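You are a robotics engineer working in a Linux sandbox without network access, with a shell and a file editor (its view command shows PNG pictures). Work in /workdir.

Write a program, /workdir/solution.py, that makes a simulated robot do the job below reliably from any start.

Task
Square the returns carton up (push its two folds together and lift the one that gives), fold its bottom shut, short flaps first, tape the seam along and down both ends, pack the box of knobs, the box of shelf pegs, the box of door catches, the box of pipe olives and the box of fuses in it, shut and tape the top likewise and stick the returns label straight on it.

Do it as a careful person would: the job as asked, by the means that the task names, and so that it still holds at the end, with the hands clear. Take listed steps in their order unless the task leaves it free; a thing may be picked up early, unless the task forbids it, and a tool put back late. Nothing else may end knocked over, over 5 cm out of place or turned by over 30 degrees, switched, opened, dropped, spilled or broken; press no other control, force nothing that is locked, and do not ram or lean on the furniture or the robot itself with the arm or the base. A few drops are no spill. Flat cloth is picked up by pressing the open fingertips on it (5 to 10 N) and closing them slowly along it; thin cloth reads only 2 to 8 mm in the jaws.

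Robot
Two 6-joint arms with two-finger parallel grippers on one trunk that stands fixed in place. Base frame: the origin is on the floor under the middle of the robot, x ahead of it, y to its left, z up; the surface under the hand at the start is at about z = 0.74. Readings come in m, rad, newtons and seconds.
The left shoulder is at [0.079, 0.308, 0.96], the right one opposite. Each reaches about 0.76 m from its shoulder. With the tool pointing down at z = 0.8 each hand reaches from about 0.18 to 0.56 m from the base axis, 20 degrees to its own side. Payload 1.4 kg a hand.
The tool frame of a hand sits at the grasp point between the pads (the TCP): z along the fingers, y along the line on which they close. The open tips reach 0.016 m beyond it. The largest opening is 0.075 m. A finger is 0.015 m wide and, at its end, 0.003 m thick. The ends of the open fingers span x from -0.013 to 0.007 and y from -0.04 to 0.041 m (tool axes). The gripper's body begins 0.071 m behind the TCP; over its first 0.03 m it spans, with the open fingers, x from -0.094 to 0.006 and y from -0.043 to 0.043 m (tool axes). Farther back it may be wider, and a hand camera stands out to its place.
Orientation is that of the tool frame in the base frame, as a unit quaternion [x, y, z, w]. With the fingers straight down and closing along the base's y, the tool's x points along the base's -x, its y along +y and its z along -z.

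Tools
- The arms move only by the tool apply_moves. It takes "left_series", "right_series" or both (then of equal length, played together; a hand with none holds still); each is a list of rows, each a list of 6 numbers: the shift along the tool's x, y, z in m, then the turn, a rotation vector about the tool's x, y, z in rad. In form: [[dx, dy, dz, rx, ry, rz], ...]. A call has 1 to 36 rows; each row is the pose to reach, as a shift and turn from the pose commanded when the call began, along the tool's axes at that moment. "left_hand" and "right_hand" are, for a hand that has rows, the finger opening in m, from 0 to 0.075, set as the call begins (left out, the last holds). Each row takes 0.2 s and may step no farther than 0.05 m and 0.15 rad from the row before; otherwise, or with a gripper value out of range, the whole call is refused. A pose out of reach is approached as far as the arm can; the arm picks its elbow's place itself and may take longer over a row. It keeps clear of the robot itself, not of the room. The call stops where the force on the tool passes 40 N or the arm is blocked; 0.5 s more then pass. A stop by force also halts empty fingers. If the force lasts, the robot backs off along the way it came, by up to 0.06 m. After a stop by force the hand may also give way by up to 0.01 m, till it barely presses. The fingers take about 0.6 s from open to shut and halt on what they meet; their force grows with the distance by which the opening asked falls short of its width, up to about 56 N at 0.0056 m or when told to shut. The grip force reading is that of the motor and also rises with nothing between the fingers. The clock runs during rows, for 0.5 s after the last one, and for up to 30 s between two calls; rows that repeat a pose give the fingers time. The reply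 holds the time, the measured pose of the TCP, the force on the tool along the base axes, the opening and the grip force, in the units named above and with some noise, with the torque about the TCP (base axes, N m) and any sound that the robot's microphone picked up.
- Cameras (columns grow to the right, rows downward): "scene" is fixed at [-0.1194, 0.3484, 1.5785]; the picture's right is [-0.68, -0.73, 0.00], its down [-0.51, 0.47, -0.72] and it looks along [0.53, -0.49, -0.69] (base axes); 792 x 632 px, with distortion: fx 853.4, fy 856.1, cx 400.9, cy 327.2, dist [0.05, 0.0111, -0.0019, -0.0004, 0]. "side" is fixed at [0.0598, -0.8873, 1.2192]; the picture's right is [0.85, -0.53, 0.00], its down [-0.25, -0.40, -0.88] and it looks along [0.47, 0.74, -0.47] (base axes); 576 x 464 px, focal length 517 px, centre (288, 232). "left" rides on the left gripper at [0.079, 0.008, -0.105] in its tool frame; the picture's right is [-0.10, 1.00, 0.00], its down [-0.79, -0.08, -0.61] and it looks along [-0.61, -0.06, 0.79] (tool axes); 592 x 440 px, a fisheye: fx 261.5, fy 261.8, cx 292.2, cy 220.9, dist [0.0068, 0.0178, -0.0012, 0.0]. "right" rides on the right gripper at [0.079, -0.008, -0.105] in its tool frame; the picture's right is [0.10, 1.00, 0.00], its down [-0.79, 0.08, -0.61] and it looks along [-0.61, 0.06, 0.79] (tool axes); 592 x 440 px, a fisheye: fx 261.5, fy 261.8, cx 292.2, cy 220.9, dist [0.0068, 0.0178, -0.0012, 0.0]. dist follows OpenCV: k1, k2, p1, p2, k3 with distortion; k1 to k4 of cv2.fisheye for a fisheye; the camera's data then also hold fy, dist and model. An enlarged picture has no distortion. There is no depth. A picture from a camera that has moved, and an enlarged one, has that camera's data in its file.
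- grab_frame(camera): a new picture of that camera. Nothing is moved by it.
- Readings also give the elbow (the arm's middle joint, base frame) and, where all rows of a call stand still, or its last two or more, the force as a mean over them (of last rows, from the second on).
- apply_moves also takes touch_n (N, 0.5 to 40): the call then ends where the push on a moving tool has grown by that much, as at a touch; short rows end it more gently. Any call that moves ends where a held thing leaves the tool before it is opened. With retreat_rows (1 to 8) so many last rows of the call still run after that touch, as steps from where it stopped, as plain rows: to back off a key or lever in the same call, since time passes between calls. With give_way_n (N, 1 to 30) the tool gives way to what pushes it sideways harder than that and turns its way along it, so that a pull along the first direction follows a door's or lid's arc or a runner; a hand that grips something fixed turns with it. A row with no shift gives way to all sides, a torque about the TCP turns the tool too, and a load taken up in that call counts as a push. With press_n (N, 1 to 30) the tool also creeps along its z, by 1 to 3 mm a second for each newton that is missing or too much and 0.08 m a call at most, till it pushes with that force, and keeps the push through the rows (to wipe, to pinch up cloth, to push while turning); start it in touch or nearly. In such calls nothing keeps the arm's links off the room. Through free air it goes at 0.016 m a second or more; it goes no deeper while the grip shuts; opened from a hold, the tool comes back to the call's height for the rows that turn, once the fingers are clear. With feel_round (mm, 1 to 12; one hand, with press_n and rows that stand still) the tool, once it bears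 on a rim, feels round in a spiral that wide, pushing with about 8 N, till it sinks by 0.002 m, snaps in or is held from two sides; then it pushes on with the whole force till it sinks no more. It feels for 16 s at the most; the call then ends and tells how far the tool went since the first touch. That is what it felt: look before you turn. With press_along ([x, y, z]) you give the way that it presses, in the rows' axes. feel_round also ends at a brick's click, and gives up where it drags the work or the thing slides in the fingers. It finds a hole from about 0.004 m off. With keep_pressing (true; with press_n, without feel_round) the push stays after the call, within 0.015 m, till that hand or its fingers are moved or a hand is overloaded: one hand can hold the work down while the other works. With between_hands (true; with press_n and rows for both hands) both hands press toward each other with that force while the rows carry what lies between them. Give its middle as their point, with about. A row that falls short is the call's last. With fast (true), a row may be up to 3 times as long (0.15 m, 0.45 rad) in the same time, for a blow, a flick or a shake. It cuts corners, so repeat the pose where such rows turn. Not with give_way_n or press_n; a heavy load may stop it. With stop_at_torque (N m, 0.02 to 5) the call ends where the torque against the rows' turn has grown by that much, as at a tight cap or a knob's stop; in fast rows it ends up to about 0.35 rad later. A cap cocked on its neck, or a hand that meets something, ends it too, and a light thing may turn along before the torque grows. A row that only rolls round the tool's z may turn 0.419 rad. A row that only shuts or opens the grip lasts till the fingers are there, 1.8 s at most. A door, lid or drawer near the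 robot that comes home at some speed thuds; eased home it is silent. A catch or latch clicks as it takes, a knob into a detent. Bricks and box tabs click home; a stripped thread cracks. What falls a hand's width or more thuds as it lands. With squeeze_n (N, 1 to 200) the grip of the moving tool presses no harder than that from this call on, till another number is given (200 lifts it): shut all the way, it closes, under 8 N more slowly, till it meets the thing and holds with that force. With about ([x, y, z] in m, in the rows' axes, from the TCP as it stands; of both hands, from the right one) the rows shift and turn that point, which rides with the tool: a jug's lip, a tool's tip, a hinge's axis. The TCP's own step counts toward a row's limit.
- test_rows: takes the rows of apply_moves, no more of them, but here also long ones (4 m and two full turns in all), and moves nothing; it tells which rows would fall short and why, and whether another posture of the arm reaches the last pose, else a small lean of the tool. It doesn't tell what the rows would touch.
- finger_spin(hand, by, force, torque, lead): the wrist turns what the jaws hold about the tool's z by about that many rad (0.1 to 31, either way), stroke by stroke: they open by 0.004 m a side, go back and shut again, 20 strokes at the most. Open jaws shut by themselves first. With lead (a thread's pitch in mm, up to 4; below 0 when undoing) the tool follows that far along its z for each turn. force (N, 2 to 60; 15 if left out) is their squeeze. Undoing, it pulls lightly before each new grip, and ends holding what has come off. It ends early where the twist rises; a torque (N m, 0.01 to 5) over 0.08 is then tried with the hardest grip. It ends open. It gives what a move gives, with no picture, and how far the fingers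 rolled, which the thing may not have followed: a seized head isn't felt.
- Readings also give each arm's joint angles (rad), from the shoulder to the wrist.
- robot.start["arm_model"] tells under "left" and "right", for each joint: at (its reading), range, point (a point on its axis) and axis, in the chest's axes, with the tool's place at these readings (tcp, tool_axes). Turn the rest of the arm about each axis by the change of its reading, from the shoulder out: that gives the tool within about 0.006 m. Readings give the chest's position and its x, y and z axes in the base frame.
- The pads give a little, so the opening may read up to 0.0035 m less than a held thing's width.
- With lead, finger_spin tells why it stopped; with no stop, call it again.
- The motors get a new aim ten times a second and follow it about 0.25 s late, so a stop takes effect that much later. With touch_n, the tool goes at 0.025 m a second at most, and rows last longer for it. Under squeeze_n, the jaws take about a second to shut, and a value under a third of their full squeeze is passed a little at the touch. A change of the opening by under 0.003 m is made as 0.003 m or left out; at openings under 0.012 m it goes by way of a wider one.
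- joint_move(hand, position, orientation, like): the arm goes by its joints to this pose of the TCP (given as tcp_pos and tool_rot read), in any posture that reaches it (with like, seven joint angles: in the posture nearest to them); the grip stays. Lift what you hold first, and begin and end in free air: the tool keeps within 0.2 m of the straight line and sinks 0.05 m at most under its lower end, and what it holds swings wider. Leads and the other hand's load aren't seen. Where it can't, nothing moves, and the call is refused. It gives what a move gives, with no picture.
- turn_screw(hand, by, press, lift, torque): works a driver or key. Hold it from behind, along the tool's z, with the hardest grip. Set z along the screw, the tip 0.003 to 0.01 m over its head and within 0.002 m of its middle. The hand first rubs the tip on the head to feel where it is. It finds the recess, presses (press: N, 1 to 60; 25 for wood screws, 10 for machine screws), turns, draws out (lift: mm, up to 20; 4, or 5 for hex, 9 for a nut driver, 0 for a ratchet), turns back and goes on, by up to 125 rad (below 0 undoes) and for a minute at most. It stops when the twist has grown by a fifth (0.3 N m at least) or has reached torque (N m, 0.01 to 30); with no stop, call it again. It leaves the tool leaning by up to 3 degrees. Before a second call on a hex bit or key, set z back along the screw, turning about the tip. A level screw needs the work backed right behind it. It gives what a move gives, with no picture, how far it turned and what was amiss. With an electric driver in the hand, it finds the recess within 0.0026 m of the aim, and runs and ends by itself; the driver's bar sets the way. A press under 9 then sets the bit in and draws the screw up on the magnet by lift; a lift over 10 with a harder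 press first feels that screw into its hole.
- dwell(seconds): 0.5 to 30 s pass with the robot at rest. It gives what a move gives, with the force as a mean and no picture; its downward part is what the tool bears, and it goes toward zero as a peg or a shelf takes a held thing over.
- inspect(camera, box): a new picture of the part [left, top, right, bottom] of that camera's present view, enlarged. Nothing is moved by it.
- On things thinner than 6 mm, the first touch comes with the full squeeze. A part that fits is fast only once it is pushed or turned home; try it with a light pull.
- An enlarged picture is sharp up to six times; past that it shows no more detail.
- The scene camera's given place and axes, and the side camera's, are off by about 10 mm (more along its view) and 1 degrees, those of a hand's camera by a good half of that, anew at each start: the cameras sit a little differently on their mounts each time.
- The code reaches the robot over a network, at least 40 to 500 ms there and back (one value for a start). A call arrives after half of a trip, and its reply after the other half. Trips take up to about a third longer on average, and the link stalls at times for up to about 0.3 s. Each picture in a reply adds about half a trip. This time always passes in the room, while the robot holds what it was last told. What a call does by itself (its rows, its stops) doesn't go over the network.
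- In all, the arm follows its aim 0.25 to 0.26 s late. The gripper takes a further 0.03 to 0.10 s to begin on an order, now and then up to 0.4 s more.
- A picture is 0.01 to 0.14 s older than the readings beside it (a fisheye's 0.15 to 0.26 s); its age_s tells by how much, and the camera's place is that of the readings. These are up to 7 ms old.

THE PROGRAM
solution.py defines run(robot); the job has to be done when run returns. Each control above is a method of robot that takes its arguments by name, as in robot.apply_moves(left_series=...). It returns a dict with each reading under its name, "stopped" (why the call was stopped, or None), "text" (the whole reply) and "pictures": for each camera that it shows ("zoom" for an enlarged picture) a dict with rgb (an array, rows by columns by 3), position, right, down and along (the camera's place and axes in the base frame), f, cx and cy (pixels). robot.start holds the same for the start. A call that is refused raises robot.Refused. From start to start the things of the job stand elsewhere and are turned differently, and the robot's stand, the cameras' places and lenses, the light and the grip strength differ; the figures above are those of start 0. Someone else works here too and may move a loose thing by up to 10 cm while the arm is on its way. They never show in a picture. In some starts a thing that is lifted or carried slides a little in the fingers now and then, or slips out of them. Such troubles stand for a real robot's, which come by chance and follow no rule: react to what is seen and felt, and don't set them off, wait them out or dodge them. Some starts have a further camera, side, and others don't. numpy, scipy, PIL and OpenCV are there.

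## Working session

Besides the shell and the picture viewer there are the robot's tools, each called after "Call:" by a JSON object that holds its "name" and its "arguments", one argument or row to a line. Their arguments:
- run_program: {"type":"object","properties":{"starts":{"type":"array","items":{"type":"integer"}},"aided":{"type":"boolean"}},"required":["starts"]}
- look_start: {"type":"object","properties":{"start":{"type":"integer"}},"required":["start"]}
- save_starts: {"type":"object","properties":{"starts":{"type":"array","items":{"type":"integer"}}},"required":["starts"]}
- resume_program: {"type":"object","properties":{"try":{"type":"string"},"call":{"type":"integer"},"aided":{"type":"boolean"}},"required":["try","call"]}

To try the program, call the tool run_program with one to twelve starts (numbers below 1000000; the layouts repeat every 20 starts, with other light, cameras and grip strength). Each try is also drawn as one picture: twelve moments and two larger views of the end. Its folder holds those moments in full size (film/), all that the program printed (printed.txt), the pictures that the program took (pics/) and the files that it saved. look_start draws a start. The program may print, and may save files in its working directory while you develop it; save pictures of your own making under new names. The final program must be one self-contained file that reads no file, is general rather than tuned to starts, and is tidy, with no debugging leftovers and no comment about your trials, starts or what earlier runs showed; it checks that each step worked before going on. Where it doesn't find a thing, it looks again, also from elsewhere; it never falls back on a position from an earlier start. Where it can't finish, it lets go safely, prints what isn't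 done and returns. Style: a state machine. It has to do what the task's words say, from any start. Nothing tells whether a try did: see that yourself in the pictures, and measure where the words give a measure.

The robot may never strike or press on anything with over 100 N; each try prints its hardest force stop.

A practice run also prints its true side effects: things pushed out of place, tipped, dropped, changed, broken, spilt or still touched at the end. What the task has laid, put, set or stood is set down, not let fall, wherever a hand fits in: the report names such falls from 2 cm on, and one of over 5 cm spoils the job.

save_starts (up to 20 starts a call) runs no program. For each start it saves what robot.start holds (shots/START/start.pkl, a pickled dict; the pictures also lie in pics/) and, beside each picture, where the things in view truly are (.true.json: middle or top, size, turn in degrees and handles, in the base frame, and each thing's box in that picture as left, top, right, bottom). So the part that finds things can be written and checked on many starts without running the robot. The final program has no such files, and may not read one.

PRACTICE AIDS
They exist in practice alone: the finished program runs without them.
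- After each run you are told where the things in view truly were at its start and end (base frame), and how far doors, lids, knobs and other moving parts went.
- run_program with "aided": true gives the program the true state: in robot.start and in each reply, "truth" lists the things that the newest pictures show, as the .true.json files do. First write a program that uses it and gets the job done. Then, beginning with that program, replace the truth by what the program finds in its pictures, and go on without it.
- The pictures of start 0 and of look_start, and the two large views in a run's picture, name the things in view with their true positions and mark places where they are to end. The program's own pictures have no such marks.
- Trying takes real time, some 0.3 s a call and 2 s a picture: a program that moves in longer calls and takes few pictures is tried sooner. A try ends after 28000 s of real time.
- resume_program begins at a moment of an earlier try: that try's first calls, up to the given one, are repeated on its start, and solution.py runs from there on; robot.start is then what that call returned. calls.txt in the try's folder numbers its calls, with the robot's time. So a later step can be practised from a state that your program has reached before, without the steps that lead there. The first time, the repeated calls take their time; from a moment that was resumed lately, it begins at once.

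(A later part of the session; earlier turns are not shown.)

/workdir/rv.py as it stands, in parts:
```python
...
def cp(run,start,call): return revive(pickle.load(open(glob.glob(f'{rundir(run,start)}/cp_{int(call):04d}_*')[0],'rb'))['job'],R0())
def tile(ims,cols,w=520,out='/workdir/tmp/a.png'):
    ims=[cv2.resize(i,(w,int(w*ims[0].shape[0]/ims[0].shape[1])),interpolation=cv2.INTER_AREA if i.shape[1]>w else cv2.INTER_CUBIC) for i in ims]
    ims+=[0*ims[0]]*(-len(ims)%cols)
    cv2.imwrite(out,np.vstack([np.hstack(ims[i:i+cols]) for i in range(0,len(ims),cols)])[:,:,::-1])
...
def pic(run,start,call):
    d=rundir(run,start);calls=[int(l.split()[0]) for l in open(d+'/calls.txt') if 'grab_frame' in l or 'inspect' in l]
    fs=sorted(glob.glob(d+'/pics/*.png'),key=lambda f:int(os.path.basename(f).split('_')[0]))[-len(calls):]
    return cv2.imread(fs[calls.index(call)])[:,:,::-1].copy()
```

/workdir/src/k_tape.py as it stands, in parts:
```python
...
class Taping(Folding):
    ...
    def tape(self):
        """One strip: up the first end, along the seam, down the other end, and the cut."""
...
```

View /workdir/runs/061_start82/film.png

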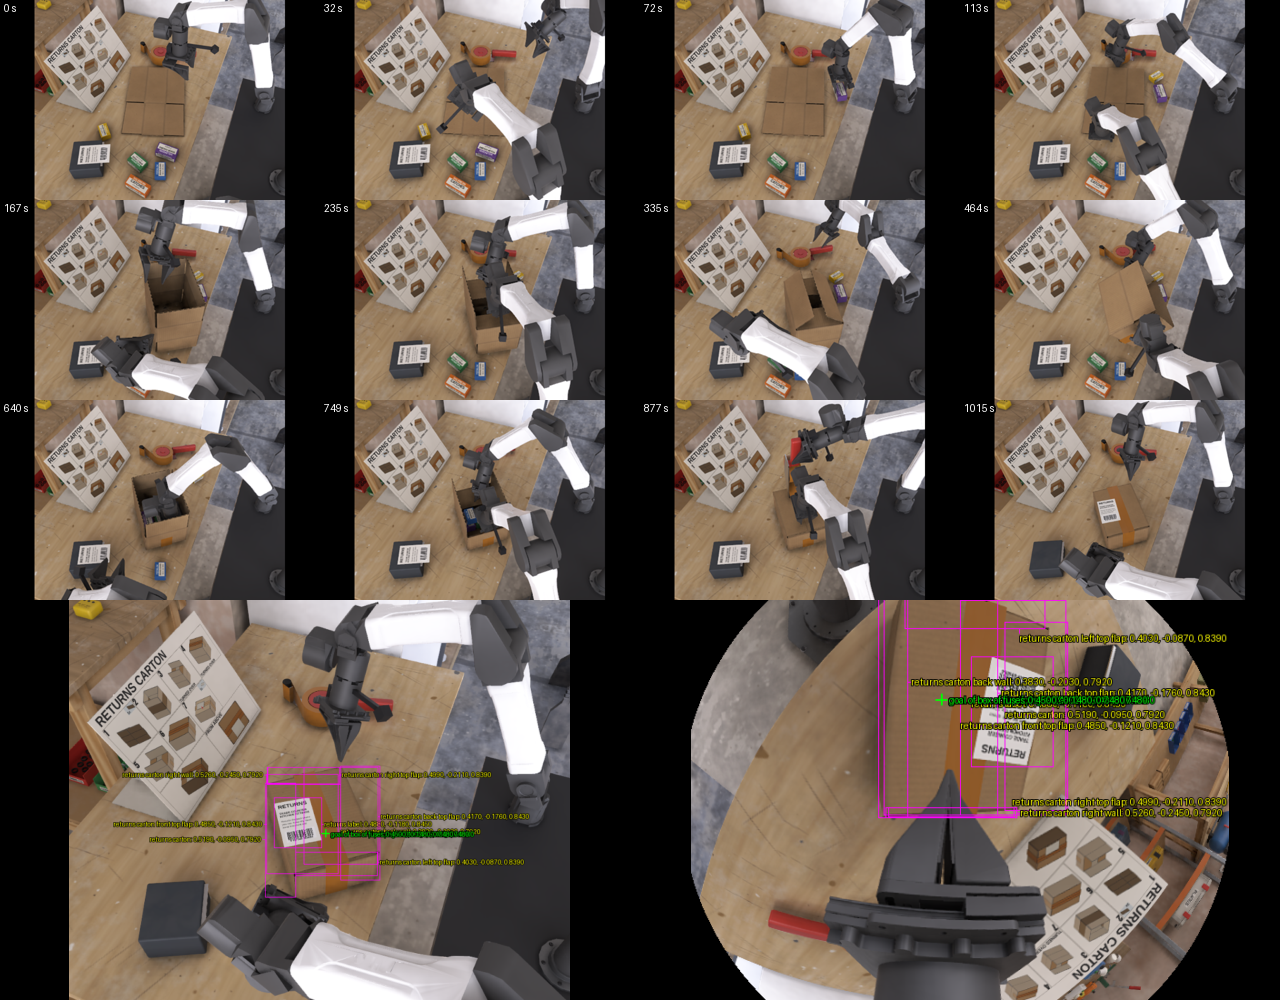

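```bash
cd /workdir; ls runs/061_start*/see/*tape.jpg; cat rv.py | head -40; ./py - <<'EOF'
from rv import *
import glob,cv2
ims=[cv2.imread(f)[:,:,::-1] for f in sorted(glob.glob('runs/061_start61/see/*tape.jpg'))+sorted(glob.glob('runs/061_start63/see/*tape.jpg'))+sorted(glob.glob('runs/061_start82/see/*tape.jpg'))[:2]]
tile(ims,3,530)
EOF
```

```text
runs/061_start61/see/0316_tape.jpg
runs/061_start61/see/0397_tape.jpg
runs/061_start61/see/0400_tape.jpg
runs/061_start61/see/0402_tape.jpg
runs/061_start63/see/0330_tape.jpg
runs/061_start63/see/0332_tape.jpg
runs/061_start63/see/0334_tape.jpg
runs/061_start82/see/0338_tape.jpg
runs/061_start82/see/0340_tape.jpg
runs/061_start82/see/0342_tape.jpg
runs/061_start82/see/0701_tape.jpg
runs/061_start82/see/0703_tape.jpg
runs/061_start82/see/0705_tape.jpg
"""review helpers: from rv import *; job,views,fit=see('051',5,'0036')"""
import sys,os,glob,pickle
sys.path.insert(0,'/workdir')
exec(''.join(open(f).read() for f in sorted(glob.glob('/workdir/src/*.py'))))
def note(*a): print(*a)
class R0:
    Refused=Exception
def rundir(run,start): return glob.glob(f'/workdir/runs/{run}*_start{start}')[0]
def see(run,start,call,k=0):
    f=sorted(glob.glob(f'{rundir(run,start)}/see/{int(call):04d}_*.pkl'))[k]
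    d=pickle.load(open(f,'rb'));job=revive(d['job'],R0());views=unplain(d['views'])
    for v,im in zip(views,d['images']):
        v.rgb=cv2.imdecode(im,1);v.tone=np.log(cv2.GaussianBlur(v.rgb.astype(np.float32),(0,0),0.7)+8)@TONES
    return job,views,unplain(d['fit'])
def cp(run,start,call): return revive(pickle.load(open(glob.glob(f'{rundir(run,start)}/cp_{int(call):04d}_*')[0],'rb'))['job'],R0())
def tile(ims,cols,w=520,out='/workdir/tmp/a.png'):
    ims=[cv2.resize(i,(w,int(w*ims[0].shape[0]/ims[0].shape[1])),interpolation=cv2.INTER_AREA if i.shape[1]>w else cv2.INTER_CUBIC) for i in ims]
    ims+=[0*ims[0]]*(-len(ims)%cols)
    cv2.imwrite(out,np.vstack([np.hstack(ims[i:i+cols]) for i in range(0,len(ims),cols)])[:,:,::-1])
def mark(im,uv,c=(0,255,0),s=1,o=(0,0),r=2):
    for p in np.reshape(uv,(-1,2)): cv2.circle(im,tuple((((p-o+0.5)*s-0.5)*16).astype(int).tolist()),int(16*r),c,-1,cv2.LINE_AA,4)
def pic(run,start,call):
    d=rundir(run,start);calls=[int(l.split()[0]) for l in open(d+'/calls.txt') if 'grab_frame' in l or 'inspect' in l]
    fs=sorted(glob.glob(d+'/pics/*.png'),key=lambda f:int(os.path.basename(f).split('_')[0]))[-len(calls):]
    return cv2.imread(fs[calls.index(call)])[:,:,::-1].copy()
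```

View /workdir/tmp/a.png

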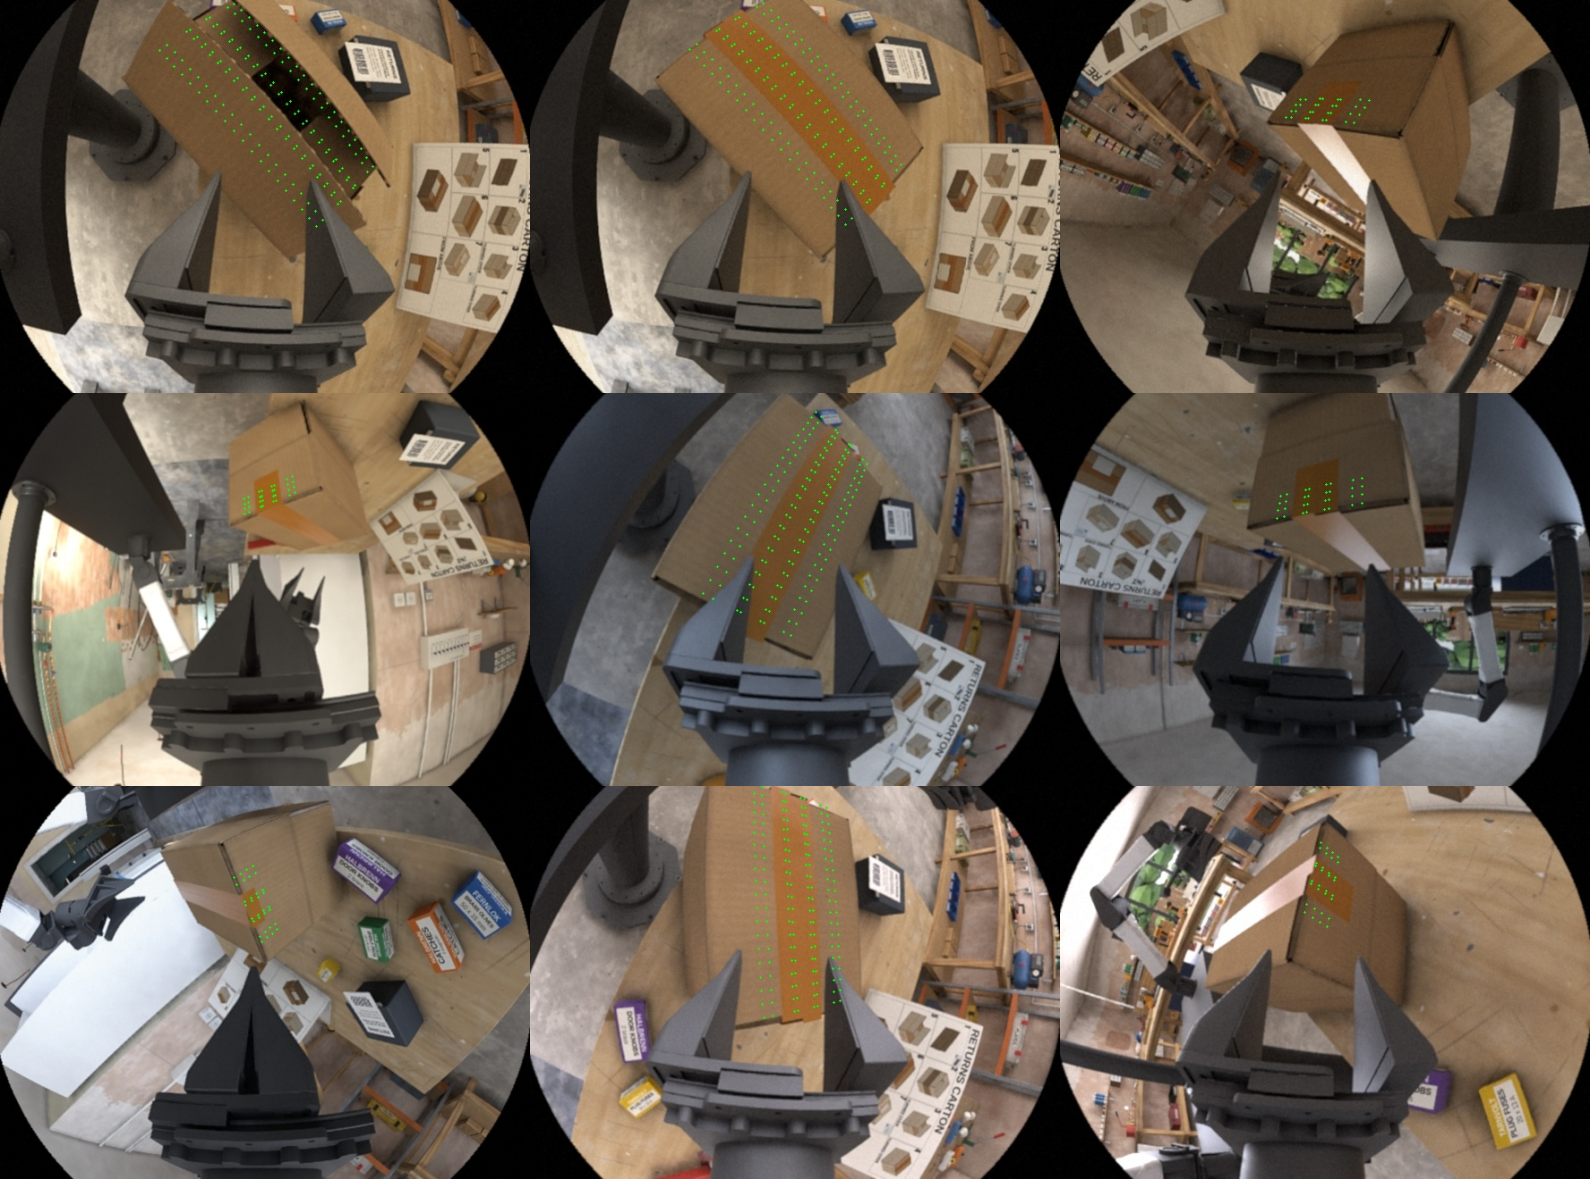

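```bash
cd /workdir && cat tv.sh; W=200 ./tv.sh 061 61 "roller in hand" 12 66 1
```

```text
#!/bin/bash
# tv.sh RUN START PATTERN [before] [after] [nth] : trace lines round a pattern
f=$(ls -d /workdir/runs/${1}*_start$2)/trace.txt
n=$(grep -n -- "$3" $f | sed -n "${6:-1}p" | cut -d: -f1); sed -n "$((n-${4:-10}>0?n-${4:-10}:1)),$((n+${5:-5}))p" $f | grep -v "plan get" | sed 's/^ *//' | cut -c1-${W:-190}
[251] t=351.0 r p=[491,-655,803] e=[1,5,-13] a=1 F=[-2,4,-5] w=22/60
taping [105] [30] 0.028 0.027 [-0.077  0.     0.067] [ 0.42 -0.   -0.91] 0.016 [-0.051  0.074  0.057] [ 0.69 -0.65 -0.31]
plan tape the carton where it stands: 0.0221 (1 of 1)
[252] t=356.6 r p=[625,-368,1008] e=[0,0,0] a=0 F=[5,-2,-3] w=22/60
[253] t=358.4 r p=[630,-291,1042] e=[2,-3,-10] a=1 F=[4,-1,-4] w=22/60
[254] t=361.4 l p=[400,-50,1031] e=[-2,0,2] a=0 F=[3,-3,3] w=75
see watch [256] sc+le share 0.94 m 0.94 n 316 0.97/0.92 p [ 0.455 -0.106  0.877] wall [ 0.39  -0.163  0.877] yaw -46.6 up 1.00 corner 88 flaps [101, 48, 90, 50] TRUE [0.392, -0.162, 0.876] yaw -47.0 t
[257] t=362.7 l p=[400,-49,1007] e=[-2,1,-7] a=1 F=[3,-4,2] w=75
[258] t=363.7 l p=[402,-50,1015] e=[0,0,1] a=1 F=[-2,2,-2] w=75
[259] t=367.1 l p=[386,-42,945] e=[-16,7,2] a=3 F=[0,0,20] w=74
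[260] t=368.6 l p=[394,-37,943] e=[-8,13,-1] a=3 F=[0,0,16] w=41
see gauge [263] sc+le+ri share 0.86 m 0.86 n 144 0.95/0.64 p [ 0.625 -0.292  0.991] yaw 145.3
roller in hand off by [0.2 0.8 7.8]
see watch [265] sc+le share 0.69 m 0.69 n 244 0.73/0.67 p [ 0.447 -0.105  0.877] wall [ 0.384 -0.165  0.877] yaw -44.5 up 1.00 corner 88 flaps [90, 92, 90, 91] TRUE [0.377, -0.163, 0.877] yaw -47.0 ti
[266] t=370.9 r p=[612,-264,1049] e=[2,-1,-5] a=1 F=[6,-1,-2] w=22/60
[267] t=371.9 r p=[610,-263,1054] e=[0,0,0] a=0 F=[3,0,-4] w=22/60
[268] t=373.1 r p=[598,-253,1055] e=[1,-2,1] a=1 F=[4,-1,-3] w=22/60
roller [133.   0.   1.] 0 False
[269] t=374.8 l p=[394,-34,943] e=[-8,16,-1] a=4 F=[-4,4,14] w=30 r p=[599,-253,1059] e=[-1,1,5] a=1 F=[2,-4,-5] w=22/60
[270] t=376.8 r p=[596,-253,1096] e=[-3,1,2] a=0 F=[1,-4,-6] w=22/60 | heard: rip, rip
roller [130.  -1.  42.] 2 False
roller [130.  -1.  42.] 2 False
[271] t=378.2 l p=[394,-34,943] e=[-8,16,0] a=3 F=[0,1,17] w=30 r p=[597,-253,1098] e=[-3,0,2] a=0 F=[0,-1,-4] w=22/60
[272] t=380.4 r p=[561,-215,1138] e=[-1,1,-1] a=1 F=[4,-1,-2] w=22/60
[273] t=381.4 r p=[560,-215,1134] e=[-2,1,11] a=1 F=[2,-1,-1] w=22/60
roller [112.   3.  69.] 2 False
[274] t=383.0 r p=[555,-215,1123] e=[-7,1,-11] a=2 F=[-2,-1,0] w=22/60
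[275] t=384.7 r p=[527,-187,1129] e=[0,-5,-9] a=1 F=[2,-2,4] w=22/60
roller [88. -7. 60.] 2 False
[276] t=386.3 r p=[496,-152,1131] e=[-1,-6,-9] a=2 F=[3,-1,4] w=22/60
roller [65. -5. 60.] 2 False
[277] t=388.3 l p=[407,-37,1004] e=[1,3,5] a=1 F=[-4,3,-2] w=30
[278] t=391.4 l p=[463,-16,971] e=[1,0,2] a=0 F=[1,0,1] w=0
see watch [280] sc+le share 0.94 m 0.94 n 227 0.93/0.95 p [ 0.452 -0.107  0.876] wall [ 0.386 -0.164  0.876] yaw -46.3 up 1.00 corner 87 flaps [90, 89, 90, 93] TRUE [0.387, -0.165, 0.876] yaw -47.0 ti
[281] t=394.4 l p=[468,-20,933] e=[-2,-1,0] a=1 F=[2,1,13] w=0
[282] t=396.9 r p=[440,-91,1127] e=[-3,-6,-6] a=1 F=[2,-1,4] w=22/60 | heard: snap
roller [24. -2. 63.] 2 True
[283] t=399.1 r p=[389,-35,1115] e=[-2,-6,-5] a=1 F=[1,0,3] w=22/60
roller [-16.   1.  63.] 2 True
[284] t=400.9 r p=[349,6,1105] e=[-1,-6,-5] a=1 F=[1,0,5] w=22/61
roller [-53.   1.  64.] 2 True
[285] t=402.5 r p=[320,39,1096] e=[1,-5,-5] a=1 F=[0,-2,1] w=22/60
roller [-83.   2.  63.] 2 True
[286] t=403.7 r p=[304,54,1092] e=[1,-6,-4] a=1 F=[1,-2,2] w=22/60
roller [-100.    1.   63.] 2 True
[287] t=404.7 r p=[293,65,1088] e=[2,-6,-4] a=1 F=[0,-1,3] w=22/60
roller [-111.    1.   63.] 2 True
roller [-111.    1.   63.] 2 True
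[288] t=405.9 r p=[290,60,1094] e=[0,-5,1] a=1 F=[0,0,-3] w=22/60
see watch [290] sc+le share 0.94 m 0.94 n 248 0.96/0.93 p [ 0.452 -0.108  0.876] wall [ 0.386 -0.165  0.876] yaw -46.6 up 1.00 corner 87 flaps [90, 89, 90, 94] TRUE [0.387, -0.165, 0.876] yaw -47.0 ti
[291] t=408.5 r p=[250,105,1070] e=[-1,-3,1] a=2 F=[1,-2,-5] w=22/60
[292] t=409.7 r p=[250,106,1045] e=[-1,-1,4] a=2 F=[0,0,-4] w=22/60
[293] t=410.8 r p=[250,107,1038] e=[0,0,-3] a=1 F=[0,-1,-4] w=22/60
[294] t=411.8 r p=[250,108,1039] e=[0,0,-2] a=0 F=[0,-2,-5] w=22/60
[295] t=413.0 r p=[262,98,1039] e=[-1,3,-2] a=1 F=[0,3,-4] w=22/60
roller [-134.    2.   37.] 0 False
[296] t=414.4 l p=[467,-21,932] e=[-3,-2,-1] a=1 F=[1,-2,14] w=0 r p=[262,94,1039] e=[3,-4,-2] a=1 F=[-4,2,-4] w=22/60 | heard: rip
[297] t=416.4 r p=[262,95,1001] e=[2,-3,0] a=1 F=[-3,4,-2] w=22/60 | heard: rip
roller [-128.   -3.    3.] 2 False
roller [-128.   -3.    3.] 0 False
[298] t=418.3 r p=[288,66,1029] e=[-1,-1,-6] a=1 F=[-3,2,-6] w=22/61
roller [-127.   -3.   -5.] 0 False
[299] t=420.0 r p=[308,44,1048] e=[-4,2,-5] a=1 F=[-4,2,-6] w=22/60 | heard: snap
[300] t=421.8 l p=[467,-20,933] e=[-3,-2,-1] a=1 F=[0,-1,13] w=0 r p=[285,72,1051] e=[0,1,-1] a=0 F=[0,-4,-6] w=22/60
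[301] t=423.8 l p=[465,-18,988] e=[-2,2,0] a=1 F=[2,0,-1] w=0
[302] t=425.7 l p=[398,64,1065] e=[-2,-1,-1] a=0 F=[0,0,-1] w=0
[303] t=427.1 r p=[282,75,1146] e=[0,0,2] a=1 F=[0,-2,-6] w=22/60
plan lay the gun down: 1.0033 (27 of 27)
[304] t=429.2 l p=[331,144,1071] e=[-2,-1,0] a=1 F=[2,0,1] w=0
[305] t=434.0 r p=[573,-465,1002] e=[0,0,0] a=0 F=[-6,2,-7] w=22/60
[306] t=436.6 r p=[463,-663,818] e=[-3,-4,2] a=1 F=[-3,4,-4] w=22/60
[307] t=437.8 r p=[473,-659,778] e=[-1,-3,2] a=1 F=[3,-3,-3] w=22/60
[308] t=438.8 r p=[476,-659,771] e=[2,-4,7] a=1 F=[1,-1,-2] w=22/60
[309] t=440.0 r p=[475,-656,768] e=[1,0,3] a=1 F=[-1,2,1] w=54
[310] t=441.7 r p=[463,-658,833] e=[-1,3,-3] a=1 F=[0,-1,-1] w=54
see confirm tape gun [312] sc+ri share 0.95 m 0.95 n 118 0.95 p [ 0.515 -0.631  0.769] yaw 27.9 TRUE [0.511, -0.627, 0.769] 27.0 0
see watch [314] sc+le share 0.79 m 0.79 n 183 0.85/0.76 p [ 0.456 -0.116  0.876] wall [ 0.393 -0.176  0.877] yaw -44.7 up 1.00 corner 88 flaps [90, 87, 90, 94] TRUE [0.394, -0.177, 0.876] yaw -45.0 ti
[315] t=445.7 r p=[430,-193,1008] e=[0,1,0] a=0 F=[2,0,1] w=54
tape 122233333355544666542112212136773269716544444442677675543206
```

```bash
cd /workdir && grep -E "see watch \[(256|265|280|290|314)\]" runs/061_start61/trace.txt | sed 's/.*flaps/flaps/'; W=260 ./tv.sh 061 61 "roller in hand" 9 44 2 | sed 's/share.*yaw \(.*\) up/ yaw \1/'
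```

```text
flaps [101, 48, 90, 50] TRUE [0.392, -0.162, 0.876] yaw -47.0 tilt 90 lbf=90 fbf=50 bbf=48 lw=88 rbf=90 bw=92 rw=88
flaps [90, 92, 90, 91] TRUE [0.377, -0.163, 0.877] yaw -47.0 tilt 88 lbf=90 lw=88 bbf=90 fbf=51 bw=92 rbf=90
flaps [90, 89, 90, 93] TRUE [0.387, -0.165, 0.876] yaw -47.0 tilt 90 bbf=90 lbf=90 bw=92 lw=88 fbf=48 rbf=90
flaps [90, 89, 90, 94] TRUE [0.387, -0.165, 0.876] yaw -47.0 tilt 90 bbf=90 lbf=90 bw=92 lw=88 fbf=48 rbf=90 btf=-3
flaps [90, 87, 90, 94] TRUE [0.394, -0.177, 0.876] yaw -45.0 tilt 90 lbf=88 lw=91 bbf=53 bw=89 fbf=48 rbf=89
[334] t=467.7 r p=[627,-379,1001] e=[0,0,0] a=0 F=[7,-2,-3] w=22/60
[335] t=469.7 r p=[634,-290,1042] e=[-2,1,-8] a=1 F=[2,-1,-5] w=22/60
[336] t=471.7 l p=[413,-76,1030] e=[0,-1,4] a=1 F=[-3,2,-2] w=75
see watch [338] sc+le  yaw -44.7 1.00 corner 89 flaps [90, 91, 90, 88] TRUE [0.394, -0.177, 0.876] yaw -45.0 tilt 90 lbf=88 fbf=48 bbf=53 lw=91 rbf=89 bw=89 rw=91
[339] t=473.0 l p=[413,-76,1007] e=[-2,0,-5] a=1 F=[2,-3,1] w=75
[340] t=474.0 l p=[415,-75,1014] e=[1,1,3] a=1 F=[2,-2,1] w=75
[341] t=477.8 l p=[408,-72,945] e=[-6,4,3] a=0 F=[-1,0,18] w=74
[342] t=479.2 l p=[410,-70,944] e=[-5,5,2] a=1 F=[-1,2,14] w=43/4
see gauge [345] sc+le+ri share 0.66 m 0.66 n 190 0.91/0.13/0.64 p [ 0.632 -0.289  0.991] yaw 144.1
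roller in hand off by [1.4 2.  1.8]
see watch [347] sc+le  yaw -44.6 1.00 corner 90 flaps [90, 89, 90, 89] TRUE [0.395, -0.176, 0.876] yaw -44.0 tilt 90 lbf=90 bbf=90 fbf=90 lw=90 bw=90 rbf=90
[348] t=481.9 r p=[617,-275,1046] e=[0,-1,-7] a=1 F=[1,0,-4] w=22/60
[349] t=482.9 r p=[617,-273,1051] e=[0,1,-2] a=0 F=[1,-1,-5] w=22/60
[350] t=484.1 r p=[607,-264,1053] e=[3,-2,0] a=1 F=[4,-2,-2] w=22/60
roller [135.   1.  -1.] 0 False
[351] t=485.8 l p=[411,-71,944] e=[-3,5,2] a=1 F=[-1,2,14] w=30/4 r p=[609,-264,1059] e=[1,1,6] a=1 F=[3,-5,-4] w=22/60 | heard: rip
[352] t=487.8 r p=[608,-264,1094] e=[-1,1,1] a=1 F=[0,-3,-6] w=22/60 | heard: rip
roller [136.   1.  40.] 2 False
roller [136.   1.  40.] 2 False
[353] t=489.2 l p=[411,-70,944] e=[-4,5,2] a=1 F=[0,0,13] w=30 r p=[607,-264,1096] e=[-1,1,2] a=1 F=[-4,1,-6] w=22/60
[354] t=491.8 r p=[568,-225,1137] e=[-2,1,-1] a=1 F=[4,-1,-1] w=22/59
[355] t=492.9 r p=[570,-225,1138] e=[0,0,-1] a=0 F=[3,0,-2] w=22/60
[356] t=493.9 r p=[571,-225,1124] e=[2,1,1] a=1 F=[4,-1,-1] w=22/60 | heard: rip
roller [113.   3.  60.] 3 False
[357] t=495.5 r p=[569,-224,1126] e=[0,2,2] a=1 F=[1,0,4] w=22/60
[358] t=497.1 r p=[539,-198,1131] e=[5,-6,3] a=2 F=[3,0,5] w=22/60 | heard: rip
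roller [100.  -0.  62.] 4 False
[359] t=498.9 r p=[501,-159,1133] e=[6,-6,3] a=2 F=[2,-2,4] w=22/60 | heard: rip
roller [69.  1. 62.] 5 False
[360] t=501.0 l p=[411,-68,1007] e=[0,2,8] a=2 F=[-3,2,-2] w=30
[361] t=504.1 l p=[483,-39,970] e=[-1,0,2] a=1 F=[0,0,1] w=0
see watch [363] sc+le  yaw -44.4 1.00 corner 90 flaps [90, 89, 90, 90] TRUE [0.395, -0.176, 0.876] yaw -44.0 tilt 90 bbf=90 lbf=90 bw=90 fbf=90 rbf=90 lw=90
[364] t=507.0 l p=[482,-42,933] e=[-3,-4,0] a=1 F=[2,0,14] w=0
[365] t=509.6 r p=[434,-92,1128] e=[3,-5,4] a=1 F=[2,0,5] w=22/60 | heard: rip, rip
roller [20. -2. 64.] 7 False
[366] t=511.8 r p=[380,-40,1116] e=[0,-5,4] a=1 F=[1,-1,6] w=22/60 | heard: rip
roller [-21.  -3.  64.] 8 False
[367] t=513.8 r p=[345,-1,1105] e=[3,-5,3] a=1 F=[0,-1,5] w=22/60 | heard: rip
roller [-53.  -1.  65.] 9 False
[368] t=515.4 r p=[313,29,1095] e=[3,-6,3] a=2 F=[0,-2,3] w=22/60 | heard: rip
roller [-83.  -3.  65.] 10 False
[369] t=516.6 r p=[298,46,1091] e=[3,-7,3] a=2 F=[0,-3,2] w=22/60 | heard: rip
roller [-100.   -1.   65.] 11 False
[370] t=517.6 r p=[287,58,1087] e=[3,-6,3] a=2 F=[0,-2,1] w=22/59
roller [-112.    0.   65.] 11 False
roller [-112.    0.   65.] 11 False
[371] t=519.0 r p=[288,55,1089] e=[2,1,5] a=1 F=[0,2,-4] w=22/60
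see watch [373] sc+le  yaw -44.5 1.00 corner 90 flaps [90, 88, 90, 89] TRUE [0.395, -0.176, 0.876] yaw -44.0 tilt 90 bbf=90 bw=90 lbf=90 fbf=90 lw=90 rbf=90
[374] t=521.5 r p=[243,94,1062] e=[0,0,2] a=1 F=[0,-1,-5] w=22/60
[375] t=522.5 r p=[243,95,1045] e=[0,1,4] a=1 F=[0,0,-3] w=22/60
[376] t=523.6 r p=[243,96,1042] e=[-1,1,1] a=1 F=[0,0,-2] w=22/60
[377] t=524.8 r p=[256,84,1040] e=[-1,2,-1] a=1 F=[0,2,-3] w=22/60
roller [-133.    1.   38.] 0 False
[378] t=526.2 l p=[482,-41,933] e=[-3,-4,0] a=1 F=[3,-2,15] w=0 r p=[255,85,1040] e=[1,0,-1] a=1 F=[-5,4,-4] w=22/61 | heard: rip
```

```bash
cd /workdir && ./py - <<'EOF'
from rv import *
ims=[pic('061',61,c) for c in (255,256,264,265,338,347)]
tile(ims,3,530)
EOF
cat src/g_bench.py | sed -n 1,150p
```

```text
# ----------------------------------------------------------------------------
# What all steps share: looking, making way, picking up and putting down.
# ----------------------------------------------------------------------------
SURE = 0.66


class Moved(Trouble):
    """A thing is not where it was when the step was planned."""


def best(score, why, least=0.0):
    """The index of the best of some choices, if that is good enough."""
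    k = int(np.argmax(score))
    note(f"  plan {why}: {score[k]:.4f} ({int((score > least).sum())} of {len(score)})")  # DEV
    if score[k] < least:
        raise Trouble(f"the arms can't {why}")
    return k


def hovering(T, by=0.06):
    """A tool drawn off its work, half up and half back."""
    return shifted(T, times(by, unit(Z - axis(T, 2))))


def over(T, by):
    """The same, but in the plane of the jaws."""
    up = Z - times(axis(T, 1) @ Z, axis(T, 1))
    return shifted(T, times(by, unit(up - axis(T, 2))))


def gazes(target, distances):
    """Tool poses from which a hand's camera has a point in plain sight, beside the fingers."""
    azimuth, height, roll, far = choices(rad(np.arange(0, 360, 20)), rad([28, 42, 56, 70, 84]),
                                         rad(np.arange(0, 360, 30)), distances)
    ray = aimed(azimuth, math.pi / 2 - height, roll)
    return pose(target - times(far, ray[..., 2]), ray @ rot(X, rad(-22))) @ inv(HAND_CAMERA)


def downward(Q, poses):
    """The worth of looking from above."""
    return 3 * along(poses @ HAND_CAMERA, rot(X, rad(22))[:, 2]) @ -Z


class Bench(Motion):
    """The robot at its bench, and what it knows of the things there."""

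    def __init__(self, robot):
        super().__init__(robot)
        self.things = {}
        self.holding = {}
        self.taken_from = {}

    @property
    def carton(self):
        return self.eyes.carton

    def whim(self, shape):
        """A little chance for the scores of some choices, so that a step that failed is tried another way."""
        tries = self.tries[self.state]
        return 0.002 * min(tries, 3) * np.random.default_rng(tries).random(shape)

    def enter(self, name, thing):
        """Notes where a thing lies."""
        self.things[name] = thing
        self.room[name] = thing.bounds()

    def screens(self, *but):
        """What may hide a thing from a camera."""
        return self.blocks((*FIXTURES, "card", "unseen", *but))

    def swept(self, hand, poses, width=0.0):
        """The balls of an arm in all of some poses."""
        middles, radii = self.arms[hand].balls(self.arms[hand].linkage.inverse(poses.reshape(-1, 4, 4))[0], width)
        return middles.reshape(-1, 3), np.tile(radii, len(middles))

    def vantage(self, hand, target, other, distances=(0.3, 0.38, 0.46), worth=None, solid=()):
        """A pose near the present one from which to look at a point, clear of the other arm's balls.
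        Where there is none, the hand's parking pose."""
        arm = self.arms[hand]
        poses = gazes(target, distances)
        room = self.rate(hand, poses, arm.width, solid=solid, held=arm.held, other=other)
        poses, room = poses[room > 0.01, 0], room[room > 0.01]
        if not len(poses):
            return PARKED[hand]
        Q = arm.linkage.inverse(poses)[0]
        score = 60 * np.minimum(room, 0.03) - 0.5 * joint_distance(Q, arm.joints) + 0.8 * axis(poses, 2) @ -Z
        score += 3 * np.minimum(SIDE[hand] * (origin(poses)[:, 1] - target[1]), 0.2)
        return poses[np.argmax(score + (worth(Q, poses) if worth else 0))]

    def approach(self, hand, poses, width=None, margin=0.025, sweep=()):
        """Takes a hand to the first of some poses. Before that, the other arm gets out of the way of all
        of them, and of the blocks that the work will sweep through."""
        arm, idle, poses = self.arms[hand], self.arms[OTHER[hand]], poses.reshape(-1, 4, 4)
        widest, sweep = max(arm.width, width or 0), [(T, half + 0.02) for T, half in sweep]
        way = self.way(hand, poses[0], widest, None, margin / 2)
        middles, radii = self.swept(hand, poses if way is None else chained(arm.linkage.forward(way[::-3]), poses), widest)
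        if gaps_of(idle.balls(), [*self.blocks(FIXTURES), *sweep], other=(middles, radii + 0.015)) < 0.01:
            aside = self.vantage(idle.hand, origin(self.carton.T), (middles, radii + 0.02), solid=sweep)
            blocked = self.ways({idle.hand: aside}, {idle.hand: idle.width}, margin) is None
            self.travel(PARKED if blocked else {idle.hand: aside})
        self.travel({hand: poses[0]}, None if width is None else {hand: width}, margin)

    def face(self, hand, points, normal, least):
        """Takes a hand's camera to where it sees some points of a surface, near enough to its normal (a cosine)."""
        def worth(Q, poses):
            eyes = origin(poses @ HAND_CAMERA)
            return 10 * (np.minimum(unit(eyes - middle) @ normal, least) - screened(eyes[:, None], points, self.carton.blocks()).mean(1))

        middle = points.mean(0)
        self.travel({hand: self.vantage(hand, middle, self.arms[OTHER[hand]].balls(), (0.22, 0.28, 0.36), worth)})

    def stand_back(self, hands=HANDS):
        """Takes hands to where they see the carton."""
        def worth(Q, poses):
            """The arm is not to hide the carton from the scene camera."""
            middles, radii = self.arms[hand].balls(Q)
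            return -2.5 * behind(origin(self.eyes.fixed["scene"].T), points, middles, radii).mean(-1)

        target, points, goals = origin(self.carton.T), corners(self.carton.blocks()[1::3] + self.carton.blocks()[::3]), {}
        for hand in hands:
            other = OTHER[hand]
            balls = self.swept(other, goals[other], OPEN) if other in goals else self.arms[other].balls()
            goals[hand] = self.vantage(hand, target, balls, worth=worth)
        self.travel(goals)

    def views(self, P, hands=HANDS):
        """New views of some points, from the fixed cameras and from the hands that face them."""
        views = [self.eyes.take(name, P) for name in self.eyes.fixed]
        for arm in map(self.arms.get, hands):
            rays = unit(at(inv(arm.linkage.camera(arm.joints)), P))
            if np.mean((rays[:, 2] > 0.55) & (rays[:, 1] < 0.3)) > 0.15:
                views.append(self.eyes.take(arm.hand))
        return views

    def shapes(self):
        """The shapes that the carton may have come to."""
        return [self.carton]

    def watch(self, hands=HANDS):
        """Looks at the carton. Where it isn't as expected, searches for it, also in other shapes."""
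        views, others = self.views(corners(self.carton.blocks()), hands), self.screens("carton")
        fit = self.eyes.fit(views, others)
        self.show("watch", views, fit)  # DEV
        if fit.share < 0.68:
            views = [self.eyes.take(name) for name in self.eyes.fixed] + [view for view in views if view.camera in HANDS]
            fit = self.seek(views, others, self.shapes(), fit)
        fit = self.unfold(views, others, fit)
```

View /workdir/tmp/a.png

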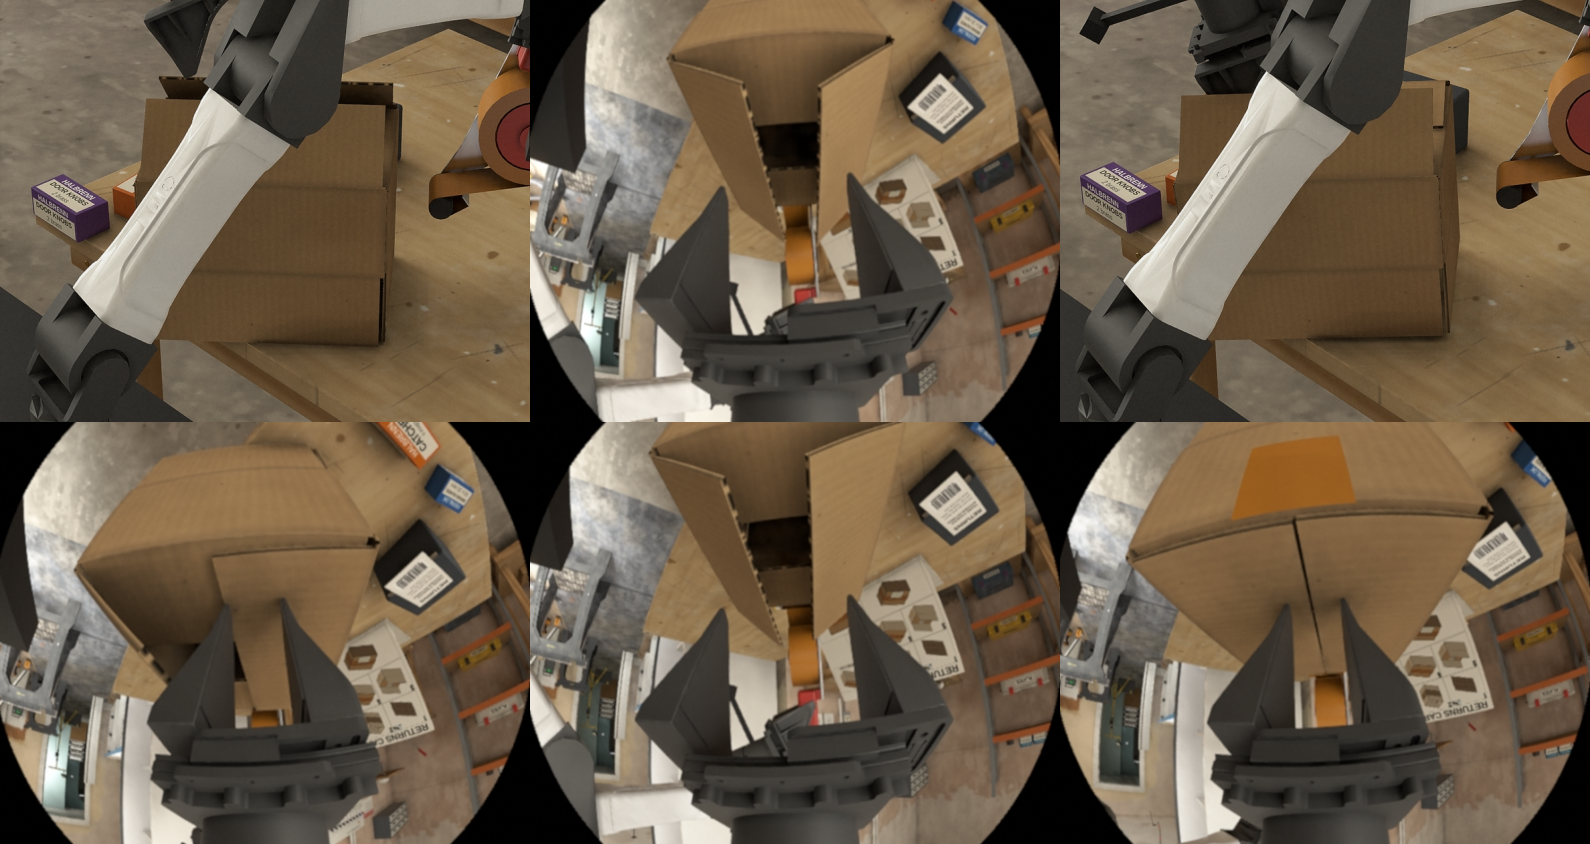

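```bash
cd /workdir && S='s/share \([0-9.]*\).* p \[\(.*\)\] wall.*yaw \(.*\) up/\1 [\2] yaw \3/'; W=290 ./tv.sh 061 63 "roller in hand" 10 62 1 | sed "$S" | cut -c1-200; grep -E "site" runs/061_start*/trace.txt; ./py - <<'EOF'
from rv import *
for s,c in ((61,100),(82,71),(63,95),(84,104)): print(s,cp('061',s,c).table)
EOF
```

```text
plan tape the carton where it stands: 0.0169 (1 of 1)
[250] t=372.3 r p=[519,-433,1024] e=[0,0,0] a=0 F=[3,-3,-3] w=22/52
[251] t=374.2 r p=[521,-361,1045] e=[3,0,-5] a=1 F=[2,-2,-4] w=22/52
[252] t=376.7 l p=[348,-77,1029] e=[0,1,0] a=0 F=[-3,4,-3] w=74
see watch [254] sc+le 0.92 [ 0.387 -0.144  0.877] yaw -59.5 1.00 corner 88 flaps [93, 50, 89, 50] TRUE [0.311, -0.186, 0.876] yaw -60.0 tilt 90 lbf=89 fbf=51 bbf=51 lw=88 rbf=92 bw=92 rw=88
[255] t=378.1 l p=[349,-79,1008] e=[0,0,-6] a=1 F=[3,-4,3] w=74
[256] t=379.2 l p=[349,-78,1014] e=[0,0,0] a=0 F=[2,-2,0] w=74
[257] t=382.7 l p=[345,-74,946] e=[-4,4,2] a=1 F=[-1,-2,19] w=74
[258] t=384.4 l p=[346,-73,945] e=[-3,6,1] a=1 F=[-1,-1,12] w=31
see gauge [261] sc+le+ri share 0.59 m 0.59 n 180 0.87/0.28 p [ 0.518 -0.359  0.991] yaw 131.9
roller in hand off by [2.8 0.4 5. ]
see watch [263] sc+le 0.93 [ 0.386 -0.144  0.877] yaw -59.5 1.00 corner 88 flaps [90, 89, 90, 90] TRUE [0.31, -0.186, 0.876] yaw -60.0 tilt 90 lbf=90 lw=88 fbf=90 bbf=90 bw=92 rbf=92
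[264] t=386.8 r p=[502,-344,1050] e=[0,-1,-4] a=1 F=[3,-2,-3] w=22/52
[265] t=387.9 r p=[502,-342,1052] e=[0,1,-1] a=0 F=[2,-1,-4] w=22/52
[266] t=389.2 r p=[495,-330,1055] e=[2,-2,1] a=1 F=[3,-3,-2] w=22/52
roller [134.   0.   1.] 0 False
[267] t=391.1 l p=[345,-73,945] e=[-4,5,2] a=1 F=[-2,1,15] w=31 r p=[498,-334,1056] e=[2,-2,2] a=2 F=[2,-3,-5] w=22/52 | heard: rip
[268] t=393.1 r p=[496,-334,1087] e=[0,-2,-7] a=2 F=[2,-4,-6] w=22/52 | heard: rip
roller [136.  -3.  33.] 2 False
roller [136.  -3.  33.] 2 False
[269] t=394.7 l p=[346,-72,945] e=[-3,6,2] a=1 F=[0,0,14] w=30 r p=[495,-332,1084] e=[-1,0,-2] a=1 F=[3,-1,-2] w=22/52
[270] t=397.4 r p=[467,-284,1140] e=[-1,1,0] a=1 F=[2,-2,-2] w=22/52
[271] t=398.5 r p=[467,-284,1126] e=[-1,1,3] a=0 F=[2,-2,-1] w=22/52
roller [110.  -0.  61.] 2 False
[272] t=400.2 r p=[469,-284,1129] e=[0,1,3] a=1 F=[1,-1,3] w=22/52 | heard: rip
[273] t=401.9 r p=[447,-249,1134] e=[4,-6,3] a=2 F=[2,-1,5] w=22/52
roller [99.  2. 64.] 3 False
[274] t=403.7 r p=[415,-203,1136] e=[1,-7,2] a=2 F=[2,-2,4] w=22/52 | heard: rip
roller [65. -3. 63.] 4 False
[275] t=405.8 l p=[347,-73,1010] e=[1,0,9] a=1 F=[-2,3,-2] w=30
[276] t=410.2 l p=[392,-11,971] e=[-1,0,0] a=0 F=[-2,0,2] w=0
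see watch [278] sc+le 0.86 [ 0.386 -0.144  0.877] yaw -59.5 1.00 corner 88 flaps [90, 89, 90, 89] TRUE [0.31, -0.186, 0.876] yaw -60.0 tilt 90 lbf=90 lw=88 bbf=90 bw=92 fbf=90 rbf=92
[279] t=413.0 l p=[392,-12,945] e=[-1,-1,9] a=1 F=[1,2,16] w=0
[280] t=415.9 r p=[370,-123,1130] e=[-1,-6,1] a=1 F=[-1,-2,5] w=22/52 | heard: rip
roller [20. -3. 62.] 5 False
[281] t=418.1 r p=[335,-60,1116] e=[1,-7,-1] a=1 F=[1,-2,3] w=22/52 | heard: rip
roller [-14.  -2.  62.] 6 False
[282] t=420.2 r p=[305,-5,1106] e=[-1,-5,0] a=1 F=[0,-4,2] w=22/52 | heard: rip
roller [-58.  -1.  62.] 7 False
[283] t=421.9 r p=[285,32,1099] e=[0,-3,1] a=0 F=[1,-3,2] w=22/52 | heard: rip
roller [-89.   2.  62.] 8 False
[284] t=423.2 r p=[275,45,1095] e=[0,-5,2] a=0 F=[0,-2,3] w=22/52
roller [-99.   1.  62.] 8 False
[285] t=424.2 r p=[264,61,1091] e=[-1,-3,2] a=0 F=[1,-3,2] w=22/52 | heard: rip
roller [-114.    0.   62.] 9 False
roller [-114.    0.   62.] 9 False
[286] t=425.5 r p=[263,62,1091] e=[-1,0,2] a=1 F=[0,2,-4] w=22/52
see watch [288] sc+le 0.83 [ 0.385 -0.144  0.878] yaw -59.6 1.00 corner 88 flaps [90, 89, 90, 89] TRUE [0.309, -0.186, 0.876] yaw -60.0 tilt 90 lbf=90 lw=88 bbf=90 bw=92 fbf=90
[289] t=428.2 r p=[232,110,1071] e=[-2,-2,5] a=2 F=[1,-2,-5] w=22/52
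[290] t=429.2 r p=[232,110,1052] e=[-2,-1,7] a=3 F=[0,0,-4] w=22/52
[291] t=430.3 r p=[233,112,1040] e=[0,0,-5] a=0 F=[1,-2,-5] w=22/51
[292] t=431.4 r p=[234,113,1043] e=[0,1,-2] a=0 F=[0,-1,-5] w=22/52
[293] t=432.6 r p=[241,100,1042] e=[-2,4,-3] a=1 F=[-2,3,-3] w=22/52
roller [-135.    1.   36.] 0 False
[294] t=434.6 l p=[391,-12,944] e=[-2,-1,8] a=2 F=[1,0,17] w=0 r p=[252,77,1049] e=[12,-24,4] a=11 F=[1,0,-3] w=22/52 | heard: rip
[295] t=436.6 r p=[252,63,1016] e=[12,-38,11] a=19 F=[0,0,-1] w=22/52 | heard: snap
roller [-68. -34.  63.] 1 True
[296] t=438.3 r p=[239,83,1031] e=[3,-25,26] a=14 F=[2,-4,2] w=22/51
[297] t=439.8 r p=[233,112,1043] e=[0,0,-2] a=2 F=[-1,0,-5] w=22/52 | heard: rip
[298] t=440.8 r p=[234,111,1047] e=[0,-1,2] a=1 F=[0,2,-4] w=22/52
[299] t=442.1 r p=[242,96,1047] e=[0,0,2] a=1 F=[0,1,-4] w=22/52
roller [-130.   -1.   42.] 2 True
[300] t=443.8 l p=[391,-12,944] e=[-2,-1,8] a=2 F=[1,0,18] w=0 r p=[258,58,1047] e=[15,-38,2] a=16 F=[0,1,-4] w=22/52 | heard: rip, snap
[301] t=445.9 r p=[257,54,1014] e=[15,-43,9] a=19 F=[-1,2,-1] w=22/52
roller [-57. -36.  61.] 3 True
roller [-57. -36.  61.] 0 False
[302] t=448.5 r p=[306,-43,1065] e=[7,-44,26] a=18 F=[0,2,3] w=22/52
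roller [ 24. -40.  65.] 0 False
[303] t=451.6 r p=[366,-136,1097] e=[10,-39,41] a=16 F=[0,2,4] w=22/51
roller [101. -19.  64.] 0 False
[304] t=454.9 r p=[423,-230,1081] e=[12,-39,13] a=13 F=[-2,0,-5] w=22/52
roller [175. -20.  26.] 0 False
[305] t=457.9 r p=[480,-322,1094] e=[16,-41,22] a=15 F=[-2,1,-5] w=22/52
runs/061_start61/trace.txt:site [ 0.47 -0.1   0.74] -48.0 0.082
runs/061_start61/trace.txt:site [ 0.468 -0.15   0.74 ] -48.0 0.024
runs/061_start63/trace.txt:site [ 0.39 -0.15  0.74] -57.0 0.0
runs/061_start63/trace.txt:site [ 0.448 -0.155  0.74 ] -54.0 0.0
runs/061_start82/trace.txt:site [ 0.39 -0.15  0.74] -57.0 0.0
runs/061_start82/trace.txt:site [ 0.448 -0.155  0.74 ] -54.0 0.0
runs/061_start84/trace.txt:site [ 0.39 -0.15  0.74] -57.0 0.0
runs/061_start84/trace.txt:site [ 0.448 -0.155  0.74 ] -54.0 0.0
61 ((np.float64(0.3550000000000002), 0.9), (np.float64(-0.9650000000000281), np.float64(0.21499999999997188)))
82 ((np.float64(0.28000000000000014), 0.9), (np.float64(-0.8700000000000301), np.float64(0.30999999999996986)))
63 ((np.float64(0.28000000000000014), 0.9), (np.float64(-0.87500000000003), np.float64(0.30499999999996996)))
84 ((np.float64(0.22500000000000012), 0.9), (np.float64(-0.920000000000029), np.float64(0.2599999999999709)))
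```

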